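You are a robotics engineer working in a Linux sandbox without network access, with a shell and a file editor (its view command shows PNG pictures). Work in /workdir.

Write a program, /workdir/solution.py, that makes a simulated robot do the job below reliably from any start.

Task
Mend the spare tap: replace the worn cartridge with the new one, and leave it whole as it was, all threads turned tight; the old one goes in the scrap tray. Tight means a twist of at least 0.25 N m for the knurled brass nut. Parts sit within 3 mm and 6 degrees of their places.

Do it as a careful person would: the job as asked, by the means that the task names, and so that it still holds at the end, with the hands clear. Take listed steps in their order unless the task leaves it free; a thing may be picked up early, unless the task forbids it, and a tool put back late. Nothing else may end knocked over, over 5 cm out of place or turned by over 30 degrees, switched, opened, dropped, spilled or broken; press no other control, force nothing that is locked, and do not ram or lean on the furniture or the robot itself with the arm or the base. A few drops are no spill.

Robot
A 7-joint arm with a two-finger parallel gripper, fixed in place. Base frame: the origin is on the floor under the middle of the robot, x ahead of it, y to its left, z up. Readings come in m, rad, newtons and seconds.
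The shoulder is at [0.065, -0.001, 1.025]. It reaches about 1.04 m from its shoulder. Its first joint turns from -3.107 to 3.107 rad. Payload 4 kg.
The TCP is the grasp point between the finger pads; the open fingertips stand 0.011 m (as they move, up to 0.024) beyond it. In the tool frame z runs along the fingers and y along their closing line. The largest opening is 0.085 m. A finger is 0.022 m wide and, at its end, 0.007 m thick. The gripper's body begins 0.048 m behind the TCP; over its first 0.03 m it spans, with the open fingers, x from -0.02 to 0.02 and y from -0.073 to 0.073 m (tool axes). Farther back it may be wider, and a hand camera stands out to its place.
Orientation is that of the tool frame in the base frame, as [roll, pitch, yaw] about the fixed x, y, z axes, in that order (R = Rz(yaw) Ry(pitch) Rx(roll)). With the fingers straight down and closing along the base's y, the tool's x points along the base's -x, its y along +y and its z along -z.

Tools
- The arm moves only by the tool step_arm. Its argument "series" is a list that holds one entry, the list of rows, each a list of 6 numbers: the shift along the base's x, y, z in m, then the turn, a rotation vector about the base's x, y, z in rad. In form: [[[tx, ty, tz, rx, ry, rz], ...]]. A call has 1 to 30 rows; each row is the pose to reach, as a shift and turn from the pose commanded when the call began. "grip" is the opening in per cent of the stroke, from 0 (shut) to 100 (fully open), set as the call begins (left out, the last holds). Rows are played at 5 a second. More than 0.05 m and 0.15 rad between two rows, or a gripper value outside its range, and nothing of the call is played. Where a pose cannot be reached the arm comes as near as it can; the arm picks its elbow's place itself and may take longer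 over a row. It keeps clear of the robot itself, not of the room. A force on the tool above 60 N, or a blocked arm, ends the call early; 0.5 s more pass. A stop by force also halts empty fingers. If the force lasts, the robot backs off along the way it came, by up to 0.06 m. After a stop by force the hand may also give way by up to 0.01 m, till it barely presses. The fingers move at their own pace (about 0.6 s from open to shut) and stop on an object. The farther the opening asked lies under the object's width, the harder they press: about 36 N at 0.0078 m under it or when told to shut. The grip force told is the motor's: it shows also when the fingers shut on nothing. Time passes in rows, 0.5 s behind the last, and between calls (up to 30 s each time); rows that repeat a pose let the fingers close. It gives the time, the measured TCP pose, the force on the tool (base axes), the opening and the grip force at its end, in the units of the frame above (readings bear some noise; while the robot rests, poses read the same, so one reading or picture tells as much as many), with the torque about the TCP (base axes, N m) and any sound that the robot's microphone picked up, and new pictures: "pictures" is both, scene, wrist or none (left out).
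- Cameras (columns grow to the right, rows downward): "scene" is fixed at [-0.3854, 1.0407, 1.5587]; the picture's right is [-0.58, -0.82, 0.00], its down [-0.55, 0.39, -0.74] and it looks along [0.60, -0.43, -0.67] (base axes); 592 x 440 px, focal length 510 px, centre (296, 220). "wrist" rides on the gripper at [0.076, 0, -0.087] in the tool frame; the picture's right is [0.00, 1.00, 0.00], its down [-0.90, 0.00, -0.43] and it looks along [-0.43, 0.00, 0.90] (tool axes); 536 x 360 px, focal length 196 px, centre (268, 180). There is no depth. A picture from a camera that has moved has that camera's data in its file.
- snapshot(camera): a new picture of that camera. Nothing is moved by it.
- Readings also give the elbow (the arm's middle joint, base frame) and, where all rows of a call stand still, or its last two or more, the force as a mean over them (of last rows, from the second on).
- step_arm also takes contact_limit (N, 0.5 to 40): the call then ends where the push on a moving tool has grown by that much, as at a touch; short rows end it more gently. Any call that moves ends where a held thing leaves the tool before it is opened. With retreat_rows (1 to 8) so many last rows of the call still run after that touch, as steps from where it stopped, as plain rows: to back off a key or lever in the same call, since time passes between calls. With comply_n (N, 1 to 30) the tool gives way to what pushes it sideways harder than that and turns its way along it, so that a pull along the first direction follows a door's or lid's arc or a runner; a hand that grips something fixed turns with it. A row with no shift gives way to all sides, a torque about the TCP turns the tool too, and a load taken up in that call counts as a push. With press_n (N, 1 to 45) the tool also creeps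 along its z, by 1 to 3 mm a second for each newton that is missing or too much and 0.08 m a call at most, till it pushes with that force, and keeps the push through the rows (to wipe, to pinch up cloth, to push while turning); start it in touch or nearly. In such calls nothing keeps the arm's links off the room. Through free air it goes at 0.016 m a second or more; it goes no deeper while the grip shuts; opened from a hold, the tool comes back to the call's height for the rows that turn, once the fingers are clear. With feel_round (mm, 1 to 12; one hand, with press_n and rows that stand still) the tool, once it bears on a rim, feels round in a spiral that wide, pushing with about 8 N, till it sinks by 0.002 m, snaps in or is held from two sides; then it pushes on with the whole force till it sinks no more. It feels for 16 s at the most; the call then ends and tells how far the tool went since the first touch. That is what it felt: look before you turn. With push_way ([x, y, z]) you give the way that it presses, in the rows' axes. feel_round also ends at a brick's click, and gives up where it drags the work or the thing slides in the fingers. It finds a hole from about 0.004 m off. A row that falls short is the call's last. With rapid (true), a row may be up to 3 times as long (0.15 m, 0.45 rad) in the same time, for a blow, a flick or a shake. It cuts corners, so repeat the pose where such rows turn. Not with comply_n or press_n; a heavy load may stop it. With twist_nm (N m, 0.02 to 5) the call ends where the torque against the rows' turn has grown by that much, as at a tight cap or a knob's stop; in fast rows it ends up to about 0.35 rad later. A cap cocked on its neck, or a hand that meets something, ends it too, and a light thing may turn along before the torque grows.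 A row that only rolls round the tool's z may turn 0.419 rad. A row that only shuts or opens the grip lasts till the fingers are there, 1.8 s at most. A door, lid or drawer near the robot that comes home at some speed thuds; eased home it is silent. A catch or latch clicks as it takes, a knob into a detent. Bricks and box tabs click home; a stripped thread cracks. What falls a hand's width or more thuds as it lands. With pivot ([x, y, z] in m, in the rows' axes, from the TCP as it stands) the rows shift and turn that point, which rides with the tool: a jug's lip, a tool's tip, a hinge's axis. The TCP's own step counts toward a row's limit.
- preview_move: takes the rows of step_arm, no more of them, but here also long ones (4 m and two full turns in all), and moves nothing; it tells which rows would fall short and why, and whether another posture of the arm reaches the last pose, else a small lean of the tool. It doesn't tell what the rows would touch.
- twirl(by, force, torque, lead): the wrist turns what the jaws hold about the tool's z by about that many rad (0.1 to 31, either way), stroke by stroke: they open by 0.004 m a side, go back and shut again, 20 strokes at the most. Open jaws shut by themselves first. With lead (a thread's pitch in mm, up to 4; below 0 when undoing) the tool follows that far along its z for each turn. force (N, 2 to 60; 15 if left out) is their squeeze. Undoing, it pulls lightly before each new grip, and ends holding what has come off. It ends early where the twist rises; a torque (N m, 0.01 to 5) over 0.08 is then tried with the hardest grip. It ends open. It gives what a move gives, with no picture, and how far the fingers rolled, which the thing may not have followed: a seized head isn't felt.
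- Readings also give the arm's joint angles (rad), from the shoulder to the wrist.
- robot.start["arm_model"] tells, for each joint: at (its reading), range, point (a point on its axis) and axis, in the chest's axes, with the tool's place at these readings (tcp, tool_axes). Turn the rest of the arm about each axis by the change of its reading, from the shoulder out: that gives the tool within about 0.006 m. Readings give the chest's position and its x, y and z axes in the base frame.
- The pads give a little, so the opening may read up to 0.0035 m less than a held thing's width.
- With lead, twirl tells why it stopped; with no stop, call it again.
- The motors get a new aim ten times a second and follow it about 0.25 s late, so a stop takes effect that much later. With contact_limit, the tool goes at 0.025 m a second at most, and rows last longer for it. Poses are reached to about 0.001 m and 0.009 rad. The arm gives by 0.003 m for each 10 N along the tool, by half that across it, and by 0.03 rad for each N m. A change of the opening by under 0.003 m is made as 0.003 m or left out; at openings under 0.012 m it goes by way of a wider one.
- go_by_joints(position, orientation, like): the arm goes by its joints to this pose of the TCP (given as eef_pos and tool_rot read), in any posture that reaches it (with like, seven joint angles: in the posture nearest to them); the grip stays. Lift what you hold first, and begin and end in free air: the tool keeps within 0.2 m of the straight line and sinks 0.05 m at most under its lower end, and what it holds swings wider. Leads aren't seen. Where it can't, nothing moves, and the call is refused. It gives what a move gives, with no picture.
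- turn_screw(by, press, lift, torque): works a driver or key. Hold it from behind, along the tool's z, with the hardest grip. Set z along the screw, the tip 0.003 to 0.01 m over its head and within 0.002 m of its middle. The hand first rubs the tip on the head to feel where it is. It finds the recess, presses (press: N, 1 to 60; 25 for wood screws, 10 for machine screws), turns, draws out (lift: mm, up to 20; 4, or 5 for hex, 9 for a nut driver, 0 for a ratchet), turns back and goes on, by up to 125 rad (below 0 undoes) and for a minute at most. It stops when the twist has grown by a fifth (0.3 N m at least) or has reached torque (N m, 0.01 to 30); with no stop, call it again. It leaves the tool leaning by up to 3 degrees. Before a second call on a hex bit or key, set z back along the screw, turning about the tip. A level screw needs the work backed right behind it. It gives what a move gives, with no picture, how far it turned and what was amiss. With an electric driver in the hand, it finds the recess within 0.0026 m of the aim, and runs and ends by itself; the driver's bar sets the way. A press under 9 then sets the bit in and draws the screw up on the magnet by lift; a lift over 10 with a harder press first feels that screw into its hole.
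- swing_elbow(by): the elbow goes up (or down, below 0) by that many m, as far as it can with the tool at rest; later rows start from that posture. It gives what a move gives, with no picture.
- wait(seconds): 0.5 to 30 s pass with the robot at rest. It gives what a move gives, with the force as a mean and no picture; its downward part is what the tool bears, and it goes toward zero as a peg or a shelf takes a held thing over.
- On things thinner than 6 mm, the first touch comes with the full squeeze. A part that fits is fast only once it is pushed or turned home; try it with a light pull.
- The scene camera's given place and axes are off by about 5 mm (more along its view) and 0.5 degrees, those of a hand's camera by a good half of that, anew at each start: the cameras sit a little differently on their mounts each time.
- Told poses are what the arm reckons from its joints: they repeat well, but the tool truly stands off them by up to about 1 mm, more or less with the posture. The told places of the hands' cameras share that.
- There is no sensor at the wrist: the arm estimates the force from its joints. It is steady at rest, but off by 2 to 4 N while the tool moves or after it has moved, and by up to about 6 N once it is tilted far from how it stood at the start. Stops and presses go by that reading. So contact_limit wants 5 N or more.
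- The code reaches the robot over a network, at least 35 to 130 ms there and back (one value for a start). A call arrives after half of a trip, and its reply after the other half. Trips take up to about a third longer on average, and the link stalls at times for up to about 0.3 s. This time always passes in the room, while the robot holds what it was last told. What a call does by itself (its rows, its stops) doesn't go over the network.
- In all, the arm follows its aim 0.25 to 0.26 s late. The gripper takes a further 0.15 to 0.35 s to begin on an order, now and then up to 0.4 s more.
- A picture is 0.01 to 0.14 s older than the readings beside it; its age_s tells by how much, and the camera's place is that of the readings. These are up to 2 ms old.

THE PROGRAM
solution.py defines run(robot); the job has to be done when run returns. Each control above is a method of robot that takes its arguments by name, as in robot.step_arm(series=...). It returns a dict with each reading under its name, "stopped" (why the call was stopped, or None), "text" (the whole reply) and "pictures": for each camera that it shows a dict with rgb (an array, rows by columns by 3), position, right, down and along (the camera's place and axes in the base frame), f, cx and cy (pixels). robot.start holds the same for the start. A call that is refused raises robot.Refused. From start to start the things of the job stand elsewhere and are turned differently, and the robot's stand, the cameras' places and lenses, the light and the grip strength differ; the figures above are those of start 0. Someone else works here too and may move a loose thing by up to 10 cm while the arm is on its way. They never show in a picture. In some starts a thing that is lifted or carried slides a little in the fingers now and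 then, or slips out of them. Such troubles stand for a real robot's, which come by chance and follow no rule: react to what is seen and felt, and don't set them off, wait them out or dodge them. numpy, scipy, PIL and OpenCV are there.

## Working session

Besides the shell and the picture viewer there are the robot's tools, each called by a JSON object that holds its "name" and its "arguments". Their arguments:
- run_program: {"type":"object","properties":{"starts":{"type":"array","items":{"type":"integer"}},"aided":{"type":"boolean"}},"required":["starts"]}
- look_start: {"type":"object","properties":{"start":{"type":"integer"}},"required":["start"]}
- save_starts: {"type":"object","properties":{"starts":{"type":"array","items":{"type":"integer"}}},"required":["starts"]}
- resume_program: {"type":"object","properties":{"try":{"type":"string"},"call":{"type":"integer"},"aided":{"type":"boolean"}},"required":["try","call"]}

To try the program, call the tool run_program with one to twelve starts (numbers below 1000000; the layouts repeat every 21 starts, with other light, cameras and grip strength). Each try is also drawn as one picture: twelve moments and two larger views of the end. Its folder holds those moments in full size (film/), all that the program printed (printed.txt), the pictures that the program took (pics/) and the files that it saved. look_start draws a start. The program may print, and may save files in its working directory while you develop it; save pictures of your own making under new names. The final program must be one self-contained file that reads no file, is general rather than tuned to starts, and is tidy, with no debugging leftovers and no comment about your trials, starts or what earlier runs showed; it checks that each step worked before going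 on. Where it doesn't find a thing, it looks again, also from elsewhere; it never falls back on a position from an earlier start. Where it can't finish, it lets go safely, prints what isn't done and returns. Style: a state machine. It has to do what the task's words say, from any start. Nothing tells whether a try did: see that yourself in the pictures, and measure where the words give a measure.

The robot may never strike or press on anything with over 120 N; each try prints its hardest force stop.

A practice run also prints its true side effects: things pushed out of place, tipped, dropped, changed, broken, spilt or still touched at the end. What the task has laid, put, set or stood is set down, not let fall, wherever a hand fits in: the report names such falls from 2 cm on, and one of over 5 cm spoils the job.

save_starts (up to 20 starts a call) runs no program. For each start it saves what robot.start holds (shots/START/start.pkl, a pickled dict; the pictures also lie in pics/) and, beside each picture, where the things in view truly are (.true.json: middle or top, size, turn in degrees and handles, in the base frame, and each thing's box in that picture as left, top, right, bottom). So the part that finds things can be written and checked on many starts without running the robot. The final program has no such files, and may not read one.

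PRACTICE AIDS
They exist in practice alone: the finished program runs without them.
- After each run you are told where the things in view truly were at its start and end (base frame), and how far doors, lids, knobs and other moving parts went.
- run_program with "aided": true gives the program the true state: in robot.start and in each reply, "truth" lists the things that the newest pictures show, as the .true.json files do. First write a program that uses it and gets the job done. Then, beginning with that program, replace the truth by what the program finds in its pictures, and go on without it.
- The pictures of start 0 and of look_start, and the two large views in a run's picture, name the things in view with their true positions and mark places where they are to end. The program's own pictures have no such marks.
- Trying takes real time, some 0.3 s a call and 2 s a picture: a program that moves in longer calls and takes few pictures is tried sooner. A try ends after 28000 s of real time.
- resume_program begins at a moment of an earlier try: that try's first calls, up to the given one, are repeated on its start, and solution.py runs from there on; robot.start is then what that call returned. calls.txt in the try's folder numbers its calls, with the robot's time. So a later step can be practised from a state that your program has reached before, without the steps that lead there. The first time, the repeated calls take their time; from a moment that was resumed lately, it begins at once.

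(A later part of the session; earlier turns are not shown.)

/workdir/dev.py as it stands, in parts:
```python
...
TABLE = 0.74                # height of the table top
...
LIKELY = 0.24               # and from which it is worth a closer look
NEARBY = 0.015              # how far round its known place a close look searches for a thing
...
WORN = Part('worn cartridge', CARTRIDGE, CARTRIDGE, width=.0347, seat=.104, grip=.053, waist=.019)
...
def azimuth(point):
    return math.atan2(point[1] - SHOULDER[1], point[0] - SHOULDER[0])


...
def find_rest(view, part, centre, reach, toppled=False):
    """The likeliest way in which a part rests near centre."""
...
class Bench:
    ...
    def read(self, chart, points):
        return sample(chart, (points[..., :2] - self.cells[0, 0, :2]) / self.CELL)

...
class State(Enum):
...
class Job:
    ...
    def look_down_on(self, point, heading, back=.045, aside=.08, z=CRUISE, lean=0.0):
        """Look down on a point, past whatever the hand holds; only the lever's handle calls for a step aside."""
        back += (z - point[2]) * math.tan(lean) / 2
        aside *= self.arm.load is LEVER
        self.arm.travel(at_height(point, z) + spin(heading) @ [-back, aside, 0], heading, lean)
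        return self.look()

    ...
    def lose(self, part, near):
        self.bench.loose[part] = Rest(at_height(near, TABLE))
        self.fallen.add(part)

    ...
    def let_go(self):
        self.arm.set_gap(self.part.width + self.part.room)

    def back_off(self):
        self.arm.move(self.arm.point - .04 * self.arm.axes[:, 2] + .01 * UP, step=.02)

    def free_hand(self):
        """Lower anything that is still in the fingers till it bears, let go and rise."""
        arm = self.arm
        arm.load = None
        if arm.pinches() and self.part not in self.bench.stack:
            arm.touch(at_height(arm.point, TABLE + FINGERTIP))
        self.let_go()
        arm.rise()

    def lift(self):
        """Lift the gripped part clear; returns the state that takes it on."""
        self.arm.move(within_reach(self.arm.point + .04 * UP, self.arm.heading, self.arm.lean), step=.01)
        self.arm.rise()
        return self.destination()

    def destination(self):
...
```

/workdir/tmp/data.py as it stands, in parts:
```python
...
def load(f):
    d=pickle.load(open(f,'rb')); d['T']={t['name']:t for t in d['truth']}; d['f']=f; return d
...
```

```bash
cd /workdir; cp dev.py dev_v2.py; grep -v "^   search\|^   cal" runs/019_start25/printed.txt | cut -c1-200 | head -130
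```

```text
[0.0] survey  (pic 1)
   tap [0.3528, 0.4826] err [1.5, 2.5] spout err 2.6 5
   tray [0.406, 0.214, 0.744] [0.403, 0.212, 0.744]
   rest new cartridge 0.6 False 0.41 [-0.0318, 0.7205, 0.743] 0.0 0 err [-0.8, 4.5, -2.0] tilt 0 135.0 [-0.031, 0.716, 0.781] 1.3
[9.1] calibrate  (pic 2)
[34.8] take_off lever (pic 7)
   tap [0.351, 0.4801] err [-0.2, -0.0] spout err 0.1 5
      ['heard: pop']  [0.3511, 0.4802, 0.966]
[52.0] set_down lever (pic 8)
   spot [0.525, 0.39, 0.74] radius 0.607 edge 0.287 tall 0.325 turn -0.27 ease 0.029
   hold 0.56 d [0.5, 0.5, -1.1] [0.7, -0.2] err [-0.2, 0.2, -0.4] tilt 0
   lowered, excess 0.5 gap 0.044 43.9 F [-0.2, -1.3, -1.5]
[69.8] take_off dome (pic 9)
   tap [0.3507, 0.4802] err [-0.6, 0.1] spout err 0.0 4
      ['heard: pop']  [0.351, 0.4804, 0.9349]
[86.6] set_down dome (pic 10)
   spot [0.285, 0.345, 0.74] radius 0.412 edge 0.161 tall 0.346 turn 1.1 ease 0.027
   hold 0.45 d [0.5, 0.4, -1.6] [0.4, -0.0] err [0.2, 0.5, -1.0] tilt 0
   lowered, excess 0.9 gap 0.0557 42.9 F [-0.4, -0.4, 0.3]
[101.4] take_off nut (pic 11)
   tap [0.3502, 0.4805] err [-1.1, 0.4] spout err -0.1 3
[110.0] unscrew nut (pic 12)
   roll 5.4 125.2 j -0.93 2.501 [0.3507, 0.4808, 0.8875] [1.7, -0.5, -2.1] 0.01 0.0479
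   roll 5.4 141.9 j -0.967 2.69 [0.3505, 0.4806, 0.8882] [2.7, -1.5, 1.1] -0.13 0.0484
   roll 5.4 159.1 j -0.963 2.702 [0.3502, 0.4798, 0.8901] [0.4, 1.3, 2.8] 0.09 0.0484
   roll 5.4 175.9 j -0.969 2.702 [0.3506, 0.481, 0.8917] [3.2, -0.4, 2.9] -0.1 0.0487
   roll 5.4 191.9 j -0.972 2.697 [0.3505, 0.4807, 0.8927] [0.1, 0.5, 0.3] -0.05 0.0487
UNSCREW: the nut slipped out of the fingers
   at [0.3505, 0.4807, 0.9428] 0.0375 0.1 stopped in row 5: the held thing left the tool; the commanded pose is now the measured one []
    [{'name': 'knurled brass nut', 'centre': [0.351, 0.48, 0.882], 'size': [0.049, 0.049, 0.03], 'yaw': 78.0, 'tilt': 0, 'foot_top_z': [0.867, 0.896]}]
[194.9] recover nut (pic 12)
   tap [0.3524, 0.4785] err [1.1, -1.6] spout err -0.9 2
[202.5] take_off nut (pic 13)
   tap [0.3506, 0.4795] err [-0.6, -0.6] spout err -1.0 3
[210.6] unscrew nut (pic 14)
   roll 5.4 224.9 j -0.922 2.475 [0.3503, 0.4807, 0.8938] [-0.9, 4.0, 1.1] -0.7 0.0479
   roll 5.4 241.7 j -0.96 2.679 [0.3504, 0.4795, 0.8932] [-2.3, 0.7, 0.5] 0.11 0.0484
[245.8] set_down nut (pic 14)
   spot [0.525, 0.3, 0.74] radius 0.553 edge 0.224 tall 0.411 turn 0.27 ease 0.029
   hold 0.6 d [-1.5, 0.5, -0.4] [-0.2, -0.0] err [-0.4, 0.3, -0.6] tilt 1
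   lowered, excess 0.4 gap 0.0484 43.3 F [-1.4, 0.5, 0.7]
[265.6] take_off washer (pic 15)
   tap [0.3509, 0.4807] err [-0.4, 0.0] spout err -0.4 2
[279.9] set_down washer (pic 16)
   spot [0.09, 0.6, 0.74] radius 0.601 edge 0.201 tall 0.266 turn 0.0 ease 0.03
   hold 0.58 d [-0.9, 0.3, 0.3] [-0.4, -0.0] err [-0.8, -0.2, 0.2] tilt 0
   lowered, excess -0.3 gap 0.0353 21.6 F [-0.3, -0.7, 0.0]
[297.7] take_off worn cartridge (pic 17)
   tap [0.3508, 0.4808] err [-0.5, 0.1] spout err -0.5 1
[312.7] scrap worn cartridge (pic 18)
   hold 0.47 d [-0.2, 0.7, -0.5] [-0.0, 0.0] err [0.1, 0.7, -0.5] tilt 0
   tray [0.406, 0.213, 0.744] [0.403, 0.212, 0.744]
   lowered, excess 0.7 gap 0.0347 43.5 F [-1.5, -0.8, 0.7]
[328.5] pick_up new cartridge (pic 19)
   grasp turn 0.0 lean 0.3 release 0.3 ease 0.03
   rest new cartridge 0.015 False 0.38 [-0.0306, 0.7159, 0.7448] 0.0 0 err [0.4, -0.1, -0.2] tilt 0 135.0 [-0.031, 0.716, 0.781] 0.2
   grasp turn 0.0 lean 0.3 release 0.3 ease 0.03
[347.6] set_down new cartridge (pic 20)
   spot [-0.0, 0.6, 0.74] radius 0.603 edge 0.137 tall 0.263 turn 0.0 ease 0.03
   hold 0.59 d [-0.4, 0.5, -0.2] [-0.4, 0.0] err [-0.5, -0.4, -0.7] tilt 0
   lowered, excess -0.1 gap 0.0347 43.8 F [0.2, -0.5, -0.4]
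[365.6] pick_up new cartridge (pic 21)
   grasp turn 0.0 lean 0 release 0 ease 0.03
   rest new cartridge 0.015 False 0.48 [0.0002, 0.5996, 0.74] 0.0 0 err [0.2, -0.4, 0.0] tilt 0 134.0 [0.0, 0.6, 0.776] 0.2
   grasp turn 0.0 lean 0 release 0 ease 0.03
[385.0] fit new cartridge (pic 22)
   tap [0.3505, 0.4817] err [-0.8, 1.0] spout err -0.2 0
   hold 0.56 d [0.0, 0.3, -0.6] [-0.0, 0.0] err [0.6, 0.7, -1.4] tilt 0
   lowered, excess 1.1 gap 0.0344 44.2 F [-1.1, -1.0, 0.8]
[398.9] inspect new cartridge (pic 23)
   tap [0.35, 0.4813] err [-1.2, 0.6] spout err -0.4 1
   TRUE [0.844, 0.916] tilt 0 yaw-tap -169
[400.1] pick_up washer (pic 24)
   grasp turn 0.0 lean 0 release 0 ease 0.03
   rest washer 0.015 False 0.6 [0.0898, 0.6013, 0.7399] 0.0 0 err [-0.2, 0.3, -0.1] tilt 0 -68.0 [0.09, 0.601, 0.742] 0.1
   grasp turn 0.0 lean 0 release 0 ease 0.03
[417.9] fit washer (pic 25)
   tap [0.351, 0.4813] err [-0.3, 0.6] spout err -0.5 1
   hold 0.51 d [-2.5, 0.3, -0.4] [0.8, 0.0] err [-0.8, -0.3, 1.5] tilt 0
   lowered, excess -0.3 gap 0.0347 20.3 F [0.1, 0.3, 0.7]
[429.5] inspect washer (pic 26)
   tap [0.3501, 0.4817] err [-1.2, 1.0] spout err 0.1 2
   TRUE [0.882, 0.886] tilt 0 yaw-tap -14
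[430.7] pick_up nut (pic 27)
   grasp turn 0.27 lean 0 release 0 ease 0.03
   rest nut 0.015 False 0.6 [0.5252, 0.3005, 0.7404] 0.0 0 err [1.2, 0.5, 0.4] tilt 0 -161.0 [0.524, 0.3, 0.755] 0.1
   grasp turn 0.2 lean 0 release 0 ease 0.03
[449.2] fit nut (pic 28)
   tap [0.3506, 0.4815] err [-0.7, 0.8] spout err -0.4 2
   hold 0.51 d [-0.7, -0.1, 0.0] [0.7, -0.0] err [-0.3, -0.7, 0.2] tilt 0
   lowered, excess 0.1 gap 0.0487 43.3 F [-0.5, 0.4, 0.4]
[463.5] tighten nut (pic 29)
   roll -5.4 477.4 j 0.311 -2.203 [0.3507, 0.4807, 0.8905] [2.1, -0.1, 0.1] 0.06 0.0479
   roll -5.4 492.8 j 0.445 -2.63 [0.3508, 0.4807, 0.8896] [0.8, -2.8, 1.5] 0.11 0.0487
   roll -5.4 509.0 j 0.445 -2.705 [0.351, 0.4814, 0.8884] [3.8, -1.5, 0.3] -0.08 0.0479
   roll -5.4 523.7 j 0.456 -2.69 [0.3511, 0.4812, 0.8869] [1.3, -2.7, 0.2] 0.03 0.0484
   roll -2.03 536.4 j 0.045 -1.232 [0.3513, 0.4807, 0.8863] [1.4, -1.2, 1.6] -0.06 0.0487
   twirl (5, 0.35) True 556.6 ['fingers rolled: 1.518', 'strokes: 3', 'stopped: the twist at the wrist rose to the torque asked for'] [0.3507, 0.4805, 0.8865] [-0.25, 0.08, 0.01]
   twirl (0.5, 0.35) True 570.1 ['fingers rolled: 0.017', 'strokes: 2', 'stopped: the twist at the wrist rose to the torque asked for'] [0.3501, 0.4809, 0.8865] [-0.23, 0.05, 0.1]
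[571.1] inspect nut (pic 29)
   tap [0.3506, 0.4804] err [-0.4, 1.6] spout err 0.5 3
   TRUE [0.861, 0.89] tilt 0 yaw-tap -70
[579.8] pick_up dome (pic 30)
   grasp turn 1.0 lean 0 release 0 ease 0.03
   rest dome 0.015 False 0.4 [0.2854, 0.3452, 0.7397] 0.0 0 err [-0.6, 0.2, -0.3] tilt 0 -33.0 [0.286, 0.345, 0.761] 0.2
   grasp turn 1.0 lean 0 release 0 ease 0.03
[598.1] fit dome (pic 31)
   tap [0.3506, 0.4805] err [-0.3, 1.7] spout err 0.4 3
   hold 0.48 d [-0.8, 0.2, -1.2] [0.9, -0.0] err [-0.1, -0.0, -0.6] tilt 0
   lowered, excess 0.8 gap 0.0557 43.5 F [0.8, -0.5, 0.5]
[612.3] press dome (pic 32)
      ['heard: snap'] 21 [0.351, 0.4808, 0.9241]
[625.1] inspect dome (pic 32)
   tap [0.3512, 0.4796] err [0.3, 0.8] spout err 0.3 4
   TRUE [0.858, 0.901] tilt 0 yaw-tap 8
[626.6] pick_up lever (pic 33)
   grasp turn -0.28 lean 0 release 0 ease 0.03
   rest lever 0.015 False 0.48 [0.5261, 0.3905, 0.7402] 0.0 24 err [0.1, 0.1, 0.2] tilt 0 -155.0 [0.555, 0.404, 0.756] 0.2
   grasp turn -0.29 lean 0 release 0 ease 0.03
[646.5] fit lever (pic 34)
   tap [0.3513, 0.4805] err [0.4, 1.7] spout err 0.3 4
   hold 0.49 d [-1.3, 0.2, -0.1] [1.2, 0.9] err [-0.5, -0.1, -0.9] tilt 0
   lowered, excess 0.6 gap 0.044 43.8 F [-0.2, -0.8, 1.2]
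[659.6] press lever (pic 35)
      ['heard: snap'] 21 [0.352, 0.48, 0.9499]
[670.1] inspect lever (pic 35)
   tap [0.3513, 0.4795] err [0.4, 0.7] spout err 0.2 5
   TRUE [0.901, 0.934] tilt 0 yaw-tap 0
[671.6] leave lever (pic 36)
The tap is mended.
```

View /workdir/runs/019_start25/film.png

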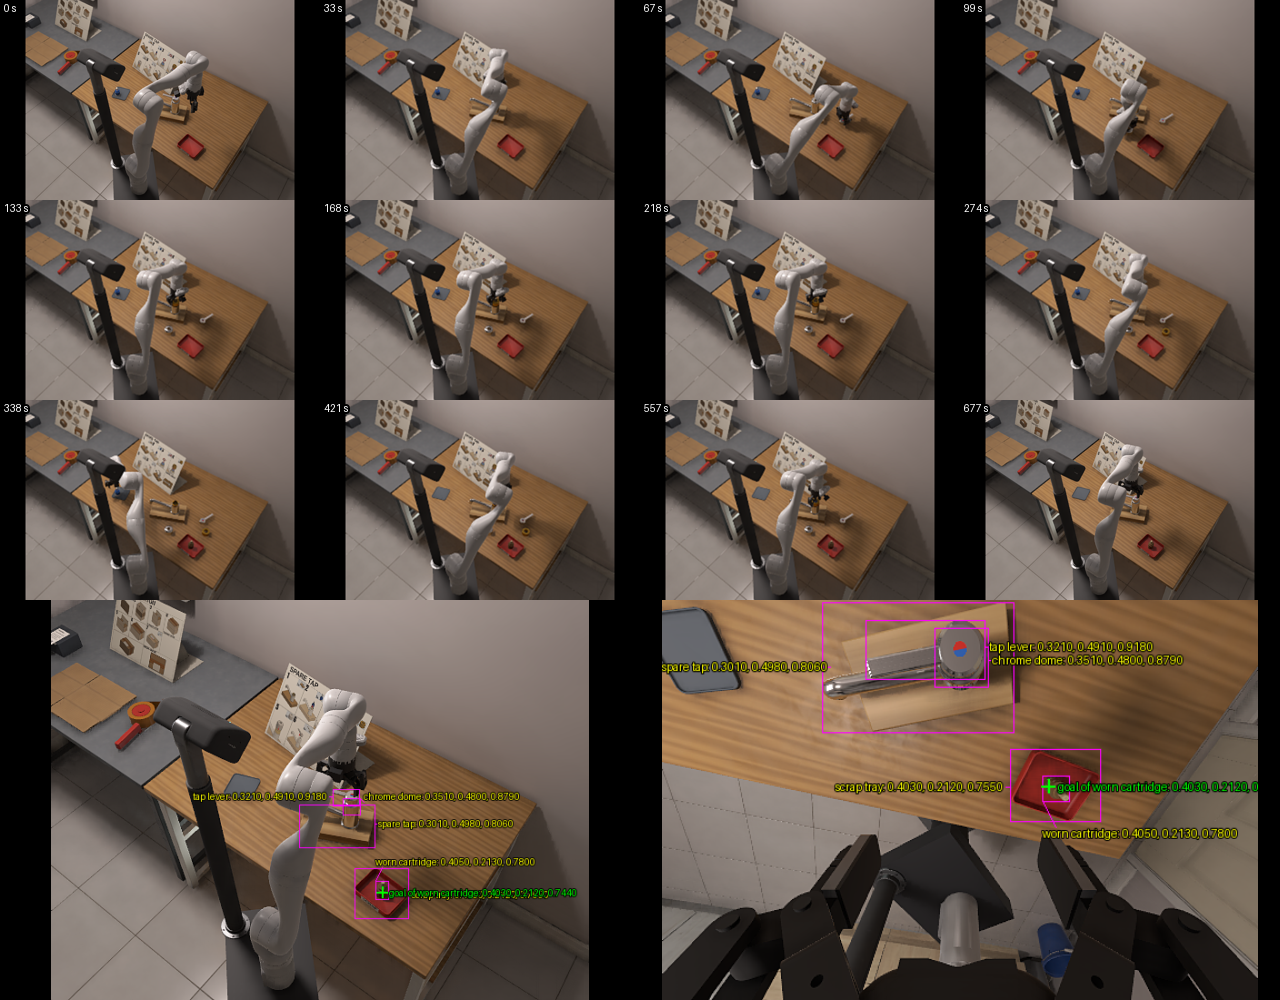

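```bash
cd /workdir && cat > tmp/t9.py <<'E'
import pickle,glob,sys
for run in sys.argv[1:]:
  print(run)
  for f in sorted(glob.glob(f'runs/{run}/*.pkl')):
    d=pickle.load(open(f,'rb')); T={t['name']:t for t in d['truth'] or []}
    n=T.get('knurled brass nut'); tp=T.get('spare tap')
    if n and ('nut' in f or 'dome' in f): print('  ',f.split('/')[-1],n['yaw'],tp and tp['yaw'],n['foot_top_z'],n['centre'])
E
python tmp/t9.py 017_start3 019_start23 019_start25 019_start27 019_start29; grep -h "roll\|twirl" runs/017_start3/printed.txt | cut -c1-170; grep -n "twirl" runs/019_start27/calls.txt | cut -c1-300
```

```text
017_start3
   011_take_off_nut.pkl -58.0 -58.0 [0.861, 0.89] [0.373, 0.488, 0.876]
   012_set_down_nut.pkl -142.0 -58.0 [0.944, 0.974] [0.49, 0.177, 0.959]
   025_pick_up_nut.pkl -142.0 -58.0 [0.74, 0.77] [0.52, 0.211, 0.755]
   026_pick_up_nut.pkl -150.0 -58.0 [0.74, 0.77] [0.522, 0.202, 0.755]
   027_fit_nut.pkl -72.0 -58.0 [0.944, 0.974] [0.397, 0.449, 0.959]
   028_inspect_nut.pkl -83.0 -58.0 [0.861, 0.89] [0.373, 0.488, 0.875]
   030_fit_dome.pkl -83.0 -58.0 [0.861, 0.89] [0.373, 0.488, 0.875]
019_start23
   010_set_down_dome.pkl 13.0 13.0 [0.861, 0.89] [0.251, 0.483, 0.876]
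   011_take_off_nut.pkl 13.0 13.0 [0.861, 0.89] [0.251, 0.483, 0.876]
   012_set_down_nut.pkl -28.0 13.0 [0.944, 0.973] [0.196, 0.572, 0.958]
   023_pick_up_nut.pkl -28.0 13.0 [0.74, 0.77] [0.18, 0.615, 0.755]
   024_fit_nut.pkl 35.0 13.0 [0.945, 0.975] [0.287, 0.457, 0.96]
   025_inspect_nut.pkl 19.0 13.0 [0.861, 0.89] [0.251, 0.483, 0.875]
   027_fit_dome.pkl 19.0 13.0 [0.861, 0.89] [0.251, 0.483, 0.875]
019_start25
   010_set_down_dome.pkl -23.0 -23.0 [0.861, 0.89] [0.351, 0.48, 0.876]
   011_take_off_nut.pkl -23.0 -23.0 [0.861, 0.89] [0.351, 0.48, 0.876]
   012_recover_nut.pkl 78.0 -23.0 [0.867, 0.896] [0.351, 0.48, 0.882]
   013_take_off_nut.pkl 78.0 -23.0 [0.867, 0.896] [0.351, 0.48, 0.882]
   014_set_down_nut.pkl -161.0 -20.0 [0.945, 0.976] [0.495, 0.265, 0.96]
   027_pick_up_nut.pkl -161.0 -20.0 [0.74, 0.77] [0.524, 0.3, 0.755]
   028_fit_nut.pkl -72.0 -20.0 [0.945, 0.975] [0.382, 0.449, 0.96]
   029_inspect_nut.pkl -91.0 -21.0 [0.861, 0.89] [0.351, 0.48, 0.875]
   030_pick_up_dome.pkl -91.0 -21.0 [0.861, 0.89] [0.351, 0.48, 0.875]
   031_fit_dome.pkl -91.0 -21.0 [0.861, 0.89] [0.351, 0.48, 0.875]
   032_inspect_dome.pkl -91.0 -21.0 [0.861, 0.89] [0.351, 0.48, 0.875]
019_start27
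   010_set_down_dome.pkl -49.0 -49.0 [0.861, 0.89] [0.404, 0.58, 0.876]
   011_take_off_nut.pkl -49.0 -49.0 [0.861, 0.89] [0.404, 0.58, 0.876]
   012_set_down_nut.pkl -72.0 -49.0 [0.945, 0.975] [0.356, 0.378, 0.96]
   025_pick_up_nut.pkl -72.0 -49.0 [0.74, 0.77] [0.344, 0.42, 0.755]
   026_fit_nut.pkl -9.0 -49.0 [0.945, 0.975] [0.432, 0.546, 0.96]
   027_inspect_nut.pkl -23.0 -49.0 [0.861, 0.89] [0.404, 0.58, 0.875]
   029_fit_dome.pkl -23.0 -49.0 [0.861, 0.89] [0.404, 0.58, 0.875]
019_start29
   010_set_down_dome.pkl -81.0 -81.0 [0.861, 0.89] [0.38, 0.311, 0.876]
   011_take_off_nut.pkl -81.0 -81.0 [0.861, 0.89] [0.38, 0.311, 0.876]
   012_set_down_nut.pkl -47.0 -81.0 [0.945, 0.975] [0.268, 0.407, 0.96]
   023_pick_up_nut.pkl -48.0 -81.0 [0.74, 0.77] [0.224, 0.42, 0.755]
   024_fit_nut.pkl -110.0 -81.0 [0.945, 0.975] [0.386, 0.265, 0.96]
   025_inspect_nut.pkl -136.0 -81.0 [0.861, 0.89] [0.38, 0.311, 0.875]
   027_fit_dome.pkl -136.0 -81.0 [0.861, 0.89] [0.38, 0.311, 0.875]
   roll 5.4 114.7 j -0.881 2.496 [0.3728, 0.4881, 0.887] [-1.6, 1.5, -2.1] 0.15 0.049
   roll 5.4 130.1 j -0.915 2.677 [0.3727, 0.4879, 0.8887] [0.2, 0.7, -1.9] 0.07 0.0479
   roll 5.4 146.7 j -0.911 2.7 [0.3729, 0.488, 0.8901] [-0.4, -0.9, -0.9] 0.13 0.049
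   roll 5.4 161.3 j -0.925 2.702 [0.3725, 0.4875, 0.8915] [-1.8, -3.5, -0.7] 0.03 0.0483
   roll 5.4 178.0 j -0.915 2.7 [0.3731, 0.4879, 0.8928] [-1.1, 0.2, -1.9] 0.04 0.0479
   roll -5.4 422.4 j 0.41 -2.248 [0.3728, 0.4871, 0.8908] [-1.7, 0.6, 1.5] 0.09 0.0483
   roll -5.4 436.8 j 0.517 -2.649 [0.3728, 0.4881, 0.8899] [-0.2, 3.1, 0.9] 0.21 0.0483
   roll -5.4 452.0 j 0.525 -2.686 [0.3725, 0.4877, 0.8885] [-1.1, 1.1, -0.1] 0.02 0.0479
   roll -5.4 468.6 j 0.529 -2.7 [0.3729, 0.488, 0.8866] [0.7, 2.2, 1.3] 0.1 0.049
   roll -2.03 479.0 j 0.11 -1.23 [0.3721, 0.4881, 0.8863] [-1.1, 3.3, -2.2] 0.08 0.0483
   twirl (5, 0.35) True 497.0 ['fingers rolled: 1.257', 'strokes: 3', 'stopped: the twist at the wrist rose to the torque asked for'] [0.3728, 0.4882, 0.8863] [0.06, -0.2
   twirl (0.5, 0.35) True 518.6 ['fingers rolled: 0.017', 'strokes: 2', 'stopped: the twist at the wrist rose to the torque asked for'] [0.3732, 0.4875, 0.8869] [0.08, -0
273:273 517.1 s twirl
275:275 530.4 s twirl
```

```bash
cd /workdir && python - <<'E'
s=open('dev.py').read()
s=s.replace("""        self.let_go()
        self.back_off()
        self.scrapped = True
        return State.CHOOSE
""","""        self.let_go()
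        self.back_off()
        view = self.look_down_on(floor, azimuth(floor), back=.03, z=TABLE + .17)
        self.scrapped = any(find_rest(view, WORN, floor, *how).score > LIKELY for how in ((NEARBY,), (.04, True)))
        if not self.scrapped:
            print('SCRAP: the worn cartridge does not show in the tray')
            self.lose(WORN, floor)
        return State.CHOOSE
""")
open('dev.py','w').write(s)
E
cat dev.py shim.py > solution.py
```

```text
(no output)
```

{"name": "run_program", "arguments": {"starts": [42,49,51,52,53,55,56,57,58,60,61,62], "aided": true}}

```text
start 42: the program ran to its end; ended at 838 s after 441 calls; force stops 0; side effects: none; picture: runs/020_start42/film.png
truly, at the start (base frame, m): spare tap middle [0.288, 0.573, 0.806], turned -65.0 degrees; new cartridge middle [0.061, 0.843, 0.781], turned -40.0 degrees; chrome dome middle [0.31, 0.524, 0.879], turned -65.0 degrees; tap lever middle [0.297, 0.553, 0.918], turned -65.0 degrees; scrap top [0.495, 0.389, 0.744], turned -66.0 degrees; scrap tray middle [0.495, 0.389, 0.755], turned -66.0 degrees
truly, at the end (base frame, m): spare tap middle [0.288, 0.572, 0.806], turned -65.0 degrees; chrome dome middle [0.311, 0.524, 0.879], turned -66.0 degrees; tap lever middle [0.297, 0.553, 0.918], turned -65.0 degrees; worn cartridge middle [0.496, 0.389, 0.78], turned -138.0 degrees; scrap top [0.495, 0.389, 0.744], turned -66.0 degrees; scrap tray middle [0.495, 0.389, 0.755], turned -66.0 degrees
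2 ease 0.006
   rest lever 0.015 True 0.46 [0.5874, 0.2369, 0.7399] 1.6 25 err [-14.1, -7.6, 13.9] tilt 90 117.0 [0.616, 0.216, 0.757] 2.3
   grasp turn 0.01 lean -0.37 release 1.2 ease 0.011
[710.6] set_down lever (pic 38)
   spot [0.585, 0.24, 0.74] radius 0.577 edge 0.14 tall 0.443 turn 0.6 ease 0.029
   lowered, excess 13.2 gap 0.0432 29.6 F [2.2, 1.5, 0.3]
[732.0] pick_up lever (pic 39)
   grasp turn 2.17 lean 0 release 0 ease 0.021
   rest lever 0.015 True 0.28 [0.5817, 0.2408, 0.7398] 1.6 -98 err [-2.0, 25.2, -0.2] tilt 0 168.0 [0.615, 0.209, 0.756] 2.3
   rest lever 0.16 False 0.47 [0.584, 0.2149, 0.7417] 0.0 -13 err [0.3, -0.7, 1.7] tilt 0 168.0 [0.615, 0.209, 0.756] 0.6
   grasp turn -0.61 lean 0 release 0 ease 0.03
   rest lever 0.015 True 0.49 [0.5839, 0.2146, 0.7415] 0.0 -12 err [0.2, -1.1, 1.5] tilt 0 168.0 [0.615, 0.209, 0.756] 3.0
   grasp turn -0.59 lean 0 release 0 ease 0.03
[773.6] fit lever (pic 42)
   search 0.015 0.46 0 z 0.7392
   tap [0.3105, 0.5231] err [-0.1, -0.4] spout err -0.5 4
   hold 0.56 d [-1.7, -0.1, 0.9] [1.0, 0.2] err [-0.8, -1.3, -1.1] tilt 0
   lowered, excess 0.4 gap 0.0442 29.7 F [2.6, -0.5, 1.8]
[786.6] press lever (pic 43)
      ['heard: snap'] 21 [0.3094, 0.523, 0.9494]
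PRESS: the arm was stopped: stopped in row 1: the held thing left the tool; the commanded pose is now the measured one
   at [0.3107, 0.5235, 0.9555] 0.0144 0.2 stopped in row 1: the held thing left the tool; the commanded pose is now the measured one []
    [{'name': 'tap lever', 'centre': [0.297, 0.553, 0.918], 'size': [0.108, 0.044, 0.033], 'yaw': -66.0, 'tilt': 0, 'foot_top_z': [0.901, 0.934]}]
[798.1] recover lever (pic 43)
[800.5] take_off lever (pic 43)
   search 0.015 0.48 0 z 0.7399
   search 0.015 0.24 16 z 0.7397
   tap [0.3102, 0.5231] err [-0.4, -0.5] spout err -0.3 5
   search 0.005 0.55 0 z 0.9012
      ['heard: pop']  [0.3105, 0.5234, 0.9658]
[811.9] fit lever (pic 44)
   search 0.015 0.47 0 z 0.7393
   tap [0.3105, 0.5229] err [-0.2, -0.6] spout err -0.3 4
   hold 0.55 d [-0.6, 0.0, -1.3] [0.9, -0.2] err [-0.9, -0.5, -0.3] tilt 0
   lowered, excess 0.2 gap 0.0442 29.5 F [2.7, 0.5, 0.9]
[822.0] press lever (pic 45)
      ['heard: snap'] 21 [0.3107, 0.5228, 0.9494]
[832.4] inspect lever (pic 45)
   search 0.015 0.48 0 z 0.7402
   search 0.015 0.26 0 z 0.7391
   tap [0.3104, 0.523] err [-0.2, -0.5] spout err -0.4 5
   search 0.005 0.54 0 z 0.9014
   TRUE [0.901, 0.934] tilt 0 yaw-tap 0
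[833.9] leave lever (pic 46)
The tap is mended.

start 49: the program ran to its end; ended at 593 s after 360 calls; force stops 0; side effects: none; picture: runs/020_start49/film.png
truly, at the start (base frame, m): spare tap middle [0.368, 0.546, 0.806], turned -54.0 degrees; new cartridge middle [0.167, 0.726, 0.781], turned 139.0 degrees; chrome dome middle [0.399, 0.503, 0.879], turned -54.0 degrees; tap lever middle [0.381, 0.529, 0.918], turned -54.0 degrees; scrap top [0.642, 0.344, 0.744], turned -51.0 degrees
truly, at the end (base frame, m): spare tap middle [0.369, 0.546, 0.806], turned -54.0 degrees; new cartridge middle [0.399, 0.503, 0.88], turned -180.0 degrees; red washer middle [0.399, 0.504, 0.884], turned -39.0 degrees; knurled brass nut middle [0.463, 0.418, 0.764], turned 35.0 degrees; chrome dome middle [0.555, 0.466, 0.761], turned 161.0 degrees; tap lever middle [0.722, 0.174, 0.756], turned -165.0 degrees; worn cartridge middle [0.639, 0.341, 0.78], turned -140.0 degrees; scrap top [0.642, 0.344, 0.744], turned -51.0 degrees; scrap tray middle [0.642, 0.344, 0.755], turned -51.0 degrees
)
   grasp turn 1.38 lean 0 release 1.2 ease -0.025
   rest nut 0.015 True 0.4 [0.4629, 0.4179, 0.7392] 1.6 126 err [-0.1, -0.1, 3.2] tilt 90 35.0 [0.463, 0.418, 0.764] 1.6
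   grasp turn 1.39 lean 0 release 1.2 ease -0.024
PICK_UP: the fingers met something above the nut
   at [0.4639, 0.4177, 0.7899] 0.0665 0.1 stopped in row 2: the force on the tool changed by as much as was asked; the commanded pose now lies on the row's line, as far along as the tool got []
    [{'name': 'knurled brass nut', 'centre': [0.463, 0.418, 0.764], 'size': [0.049, 0.049, 0.03], 'yaw': 35.0, 'tilt': 90, 'foot_top_z': [0.736, 0.793]}]
[541.7] recover nut (pic 37)
[544.9] pick_up nut (pic 37)
   grasp turn 1.39 lean 0 release 1.2 ease -0.024
   rest nut 0.015 True 0.42 [0.463, 0.4177, 0.7393] 1.6 125 err [0.0, -0.3, 3.3] tilt 90 35.0 [0.463, 0.418, 0.764] 1.3
   grasp turn 1.38 lean 0 release 1.2 ease -0.024
PICK_UP: the fingers met something above the nut
   at [0.4642, 0.4165, 0.7858] 0.0665 0.0 stopped in row 2: the force on the tool changed by as much as was asked; the commanded pose now lies on the row's line, as far along as the tool got []
    [{'name': 'knurled brass nut', 'centre': [0.463, 0.418, 0.764], 'size': [0.049, 0.049, 0.03], 'yaw': 35.0, 'tilt': 90, 'foot_top_z': [0.736, 0.793]}]
[555.7] recover nut (pic 38)
[558.8] pick_up nut (pic 38)
   grasp turn 1.38 lean 0 release 1.2 ease -0.024
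   rest nut 0.015 True 0.39 [0.463, 0.4182, 0.7392] 1.6 126 err [-0.0, 0.2, 3.2] tilt 90 35.0 [0.463, 0.418, 0.764] 1.6
   grasp turn 1.39 lean 0 release 1.2 ease -0.024
PICK_UP: the fingers met something above the nut
   at [0.464, 0.4177, 0.7883] 0.0665 0.1 stopped in row 2: the force on the tool changed by as much as was asked; the commanded pose now lies on the row's line, as far along as the tool got []
    [{'name': 'knurled brass nut', 'centre': [0.463, 0.418, 0.764], 'size': [0.049, 0.049, 0.03], 'yaw': 35.0, 'tilt': 90, 'foot_top_z': [0.736, 0.793]}]
[569.9] recover nut (pic 39)
[573.7] pick_up nut (pic 39)
   grasp turn 1.39 lean 0 release 1.2 ease -0.024
   rest nut 0.015 True 0.37 [0.4627, 0.4179, 0.739] 1.6 127 err [-0.3, -0.1, 3.0] tilt 90 35.0 [0.463, 0.418, 0.764] 1.6
   grasp turn 1.41 lean 0 release 1.2 ease -0.023
PICK_UP: the fingers met something above the nut
RECOVER: too many attempts at RECOVER
[585.7] give_up nut (pic 40)
[589.7] leave nut (pic 40)
Not done: the nut is not home on the tap; the dome is not home on the tap; the lever is not home on the tap.

start 51: the program ran to its end; ended at 624 s after 322 calls; force stops 0; side effects: none; picture: runs/020_start51/film.png
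truly, at the start (base frame, m): spare tap middle [0.307, 0.377, 0.806], turned -28.0 degrees; new cartridge middle [0.009, 0.652, 0.781], turned 53.0 degrees; chrome dome middle [0.354, 0.352, 0.879], turned -28.0 degrees; tap lever middle [0.326, 0.367, 0.918], turned -28.0 degrees; scrap top [0.465, 0.2, 0.744], turned -48.0 degrees; scrap tray middle [0.465, 0.2, 0.755], turned -48.0 degrees
truly, at the end (base frame, m): spare tap middle [0.308, 0.377, 0.806], turned -28.0 degrees; chrome dome middle [0.355, 0.352, 0.879], turned -28.0 degrees; tap lever middle [0.327, 0.367, 0.918], turned -29.0 degrees; worn cartridge middle [0.465, 0.199, 0.78], turned -127.0 degrees; scrap top [0.465, 0.2, 0.744], turned -48.0 degrees; scrap tray middle [0.465, 0.2, 0.755], turned -48.0 degrees
.7] -0.13 0.048
   roll -5.4 449.4 j 0.56 -2.693 [0.355, 0.3524, 0.8881] [-1.2, 2.7, 3.3] -0.06 0.0488
   roll -5.4 467.0 j 0.553 -2.704 [0.3555, 0.3534, 0.8876] [-2.0, 2.9, 0.6] -0.03 0.0488
   roll -2.03 479.5 j 0.103 -1.264 [0.3541, 0.3527, 0.8867] [-3.5, -1.2, 3.1] -0.04 0.048
   twirl (5, 0.35) True 501.1 ['fingers rolled: 1.745', 'strokes: 3', 'stopped: the twist at the wrist rose to the torque asked for'] [0.3547, 0.3534, 0.8861] [0.01, -0.03, 0.01]
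   twirl (0.5, 0.35) True 516.1 ['fingers rolled: 0.017', 'strokes: 2', 'stopped: the twist at the wrist rose to the torque asked for'] [0.3548, 0.3522, 0.8863] [0.36, -0.14, 0.02]
[517.3] inspect nut (pic 26)
   search 0.015 0.47 1 z 0.7414
   search 0.015 0.12 1 z 0.7425
   tap [0.3547, 0.3524] err [-0.5, 0.5] spout err -0.8 3
   search 0.005 0.44 1 z 0.8604
   TRUE [0.861, 0.89] tilt 0 yaw-tap -19
[526.4] pick_up dome (pic 27)
   grasp turn 0.0 lean 0 release 0 ease 0.03
   rest dome 0.015 False 0.33 [0.4644, 0.4495, 0.7398] 0.0 0 err [-0.6, -0.5, -0.2] tilt 0 -105.0 [0.465, 0.45, 0.761] 0.2
   grasp turn 0.0 lean 0 release 0 ease 0.03
[547.0] fit dome (pic 28)
   search 0.015 0.5 0 z 0.7403
   tap [0.3552, 0.3524] err [-0.1, 0.5] spout err -0.9 3
   hold 0.44 d [0.4, -0.1, 0.5] [0.6, 0.0] err [-0.6, -0.1, 0.6] tilt 0
   lowered, excess -0.9 gap 0.0556 28.8 F [-0.8, -1.1, 0.8]
[560.0] press dome (pic 29)
      ['heard: snap'] 21 [0.3564, 0.3534, 0.9248]
[573.2] inspect dome (pic 29)
   search 0.015 0.44 1 z 0.7394
   search 0.015 0.1 10 z 0.7368
   tap [0.3554, 0.3517] err [0.1, -0.2] spout err -0.7 4
   search 0.005 0.4 0 z 0.8571
   TRUE [0.858, 0.901] tilt 0 yaw-tap 0
[574.7] pick_up lever (pic 30)
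   grasp turn 0.0 lean 0 release 0 ease 0.03
   rest lever 0.015 False 0.35 [0.3896, 0.5256, 0.7398] 0.0 57 err [-0.4, -0.3, -0.2] tilt 0 -122.0 [0.407, 0.553, 0.756] 0.2
   grasp turn -0.01 lean 0 release 0 ease 0.03
[591.7] fit lever (pic 31)
   search 0.015 0.42 1 z 0.7394
   tap [0.3556, 0.3524] err [0.3, 0.5] spout err -0.7 4
   hold 0.48 d [0.1, -0.1, -0.9] [1.1, 0.4] err [0.0, 0.0, -0.7] tilt 0
   lowered, excess 0.4 gap 0.0439 28.9 F [-1.5, -0.7, 0.6]
[604.0] press lever (pic 32)
      ['heard: snap'] 21 [0.3545, 0.3522, 0.9506]
[616.7] inspect lever (pic 32)
   search 0.015 0.37 0 z 0.7402
   search 0.015 0.26 19 z 0.7344
   tap [0.3553, 0.352] err [0.1, 0.1] spout err -0.8 5
   search 0.005 0.46 0 z 0.9013
   TRUE [0.901, 0.934] tilt 0 yaw-tap -1
[618.2] leave lever (pic 33)
The tap is mended.

start 52: the program ran to its end; ended at 716 s after 397 calls; force stops 0; side effects: none; picture: runs/020_start52/film.png
truly, at the start (base frame, m): spare tap middle [0.492, 0.464, 0.806], turned -57.0 degrees; new cartridge middle [0.196, 0.788, 0.781], turned -151.0 degrees; chrome dome middle [0.521, 0.419, 0.879], turned -57.0 degrees; tap lever middle [0.504, 0.446, 0.918], turned -57.0 degrees; scrap top [0.697, 0.289, 0.744], turned -50.0 degrees; scrap tray middle [0.697, 0.289, 0.755], turned -50.0 degrees
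truly, at the end (base frame, m): spare tap middle [0.492, 0.463, 0.806], turned -58.0 degrees; chrome dome middle [0.52, 0.418, 0.879], turned -63.0 degrees; tap lever middle [0.503, 0.445, 0.918], turned -59.0 degrees; worn cartridge middle [0.68, 0.282, 0.78], turned -149.0 degrees; scrap top [0.697, 0.289, 0.744], turned -50.0 degrees
0.0] err [-1.6, 1.0, 0.2] tilt 1
   lowered, excess -1.0 gap 0.056 38.0 F [0.2, -0.1, 2.4]
[599.3] press dome (pic 32)
      ['heard: snap'] 27 [0.521, 0.418, 0.9249]
PRESS: the arm was stopped: stopped in row 1: the held thing left the tool; the commanded pose is now the measured one
   at [0.5222, 0.4177, 0.9253] 0.0184 0.1 stopped in row 1: the held thing left the tool; the commanded pose is now the measured one []
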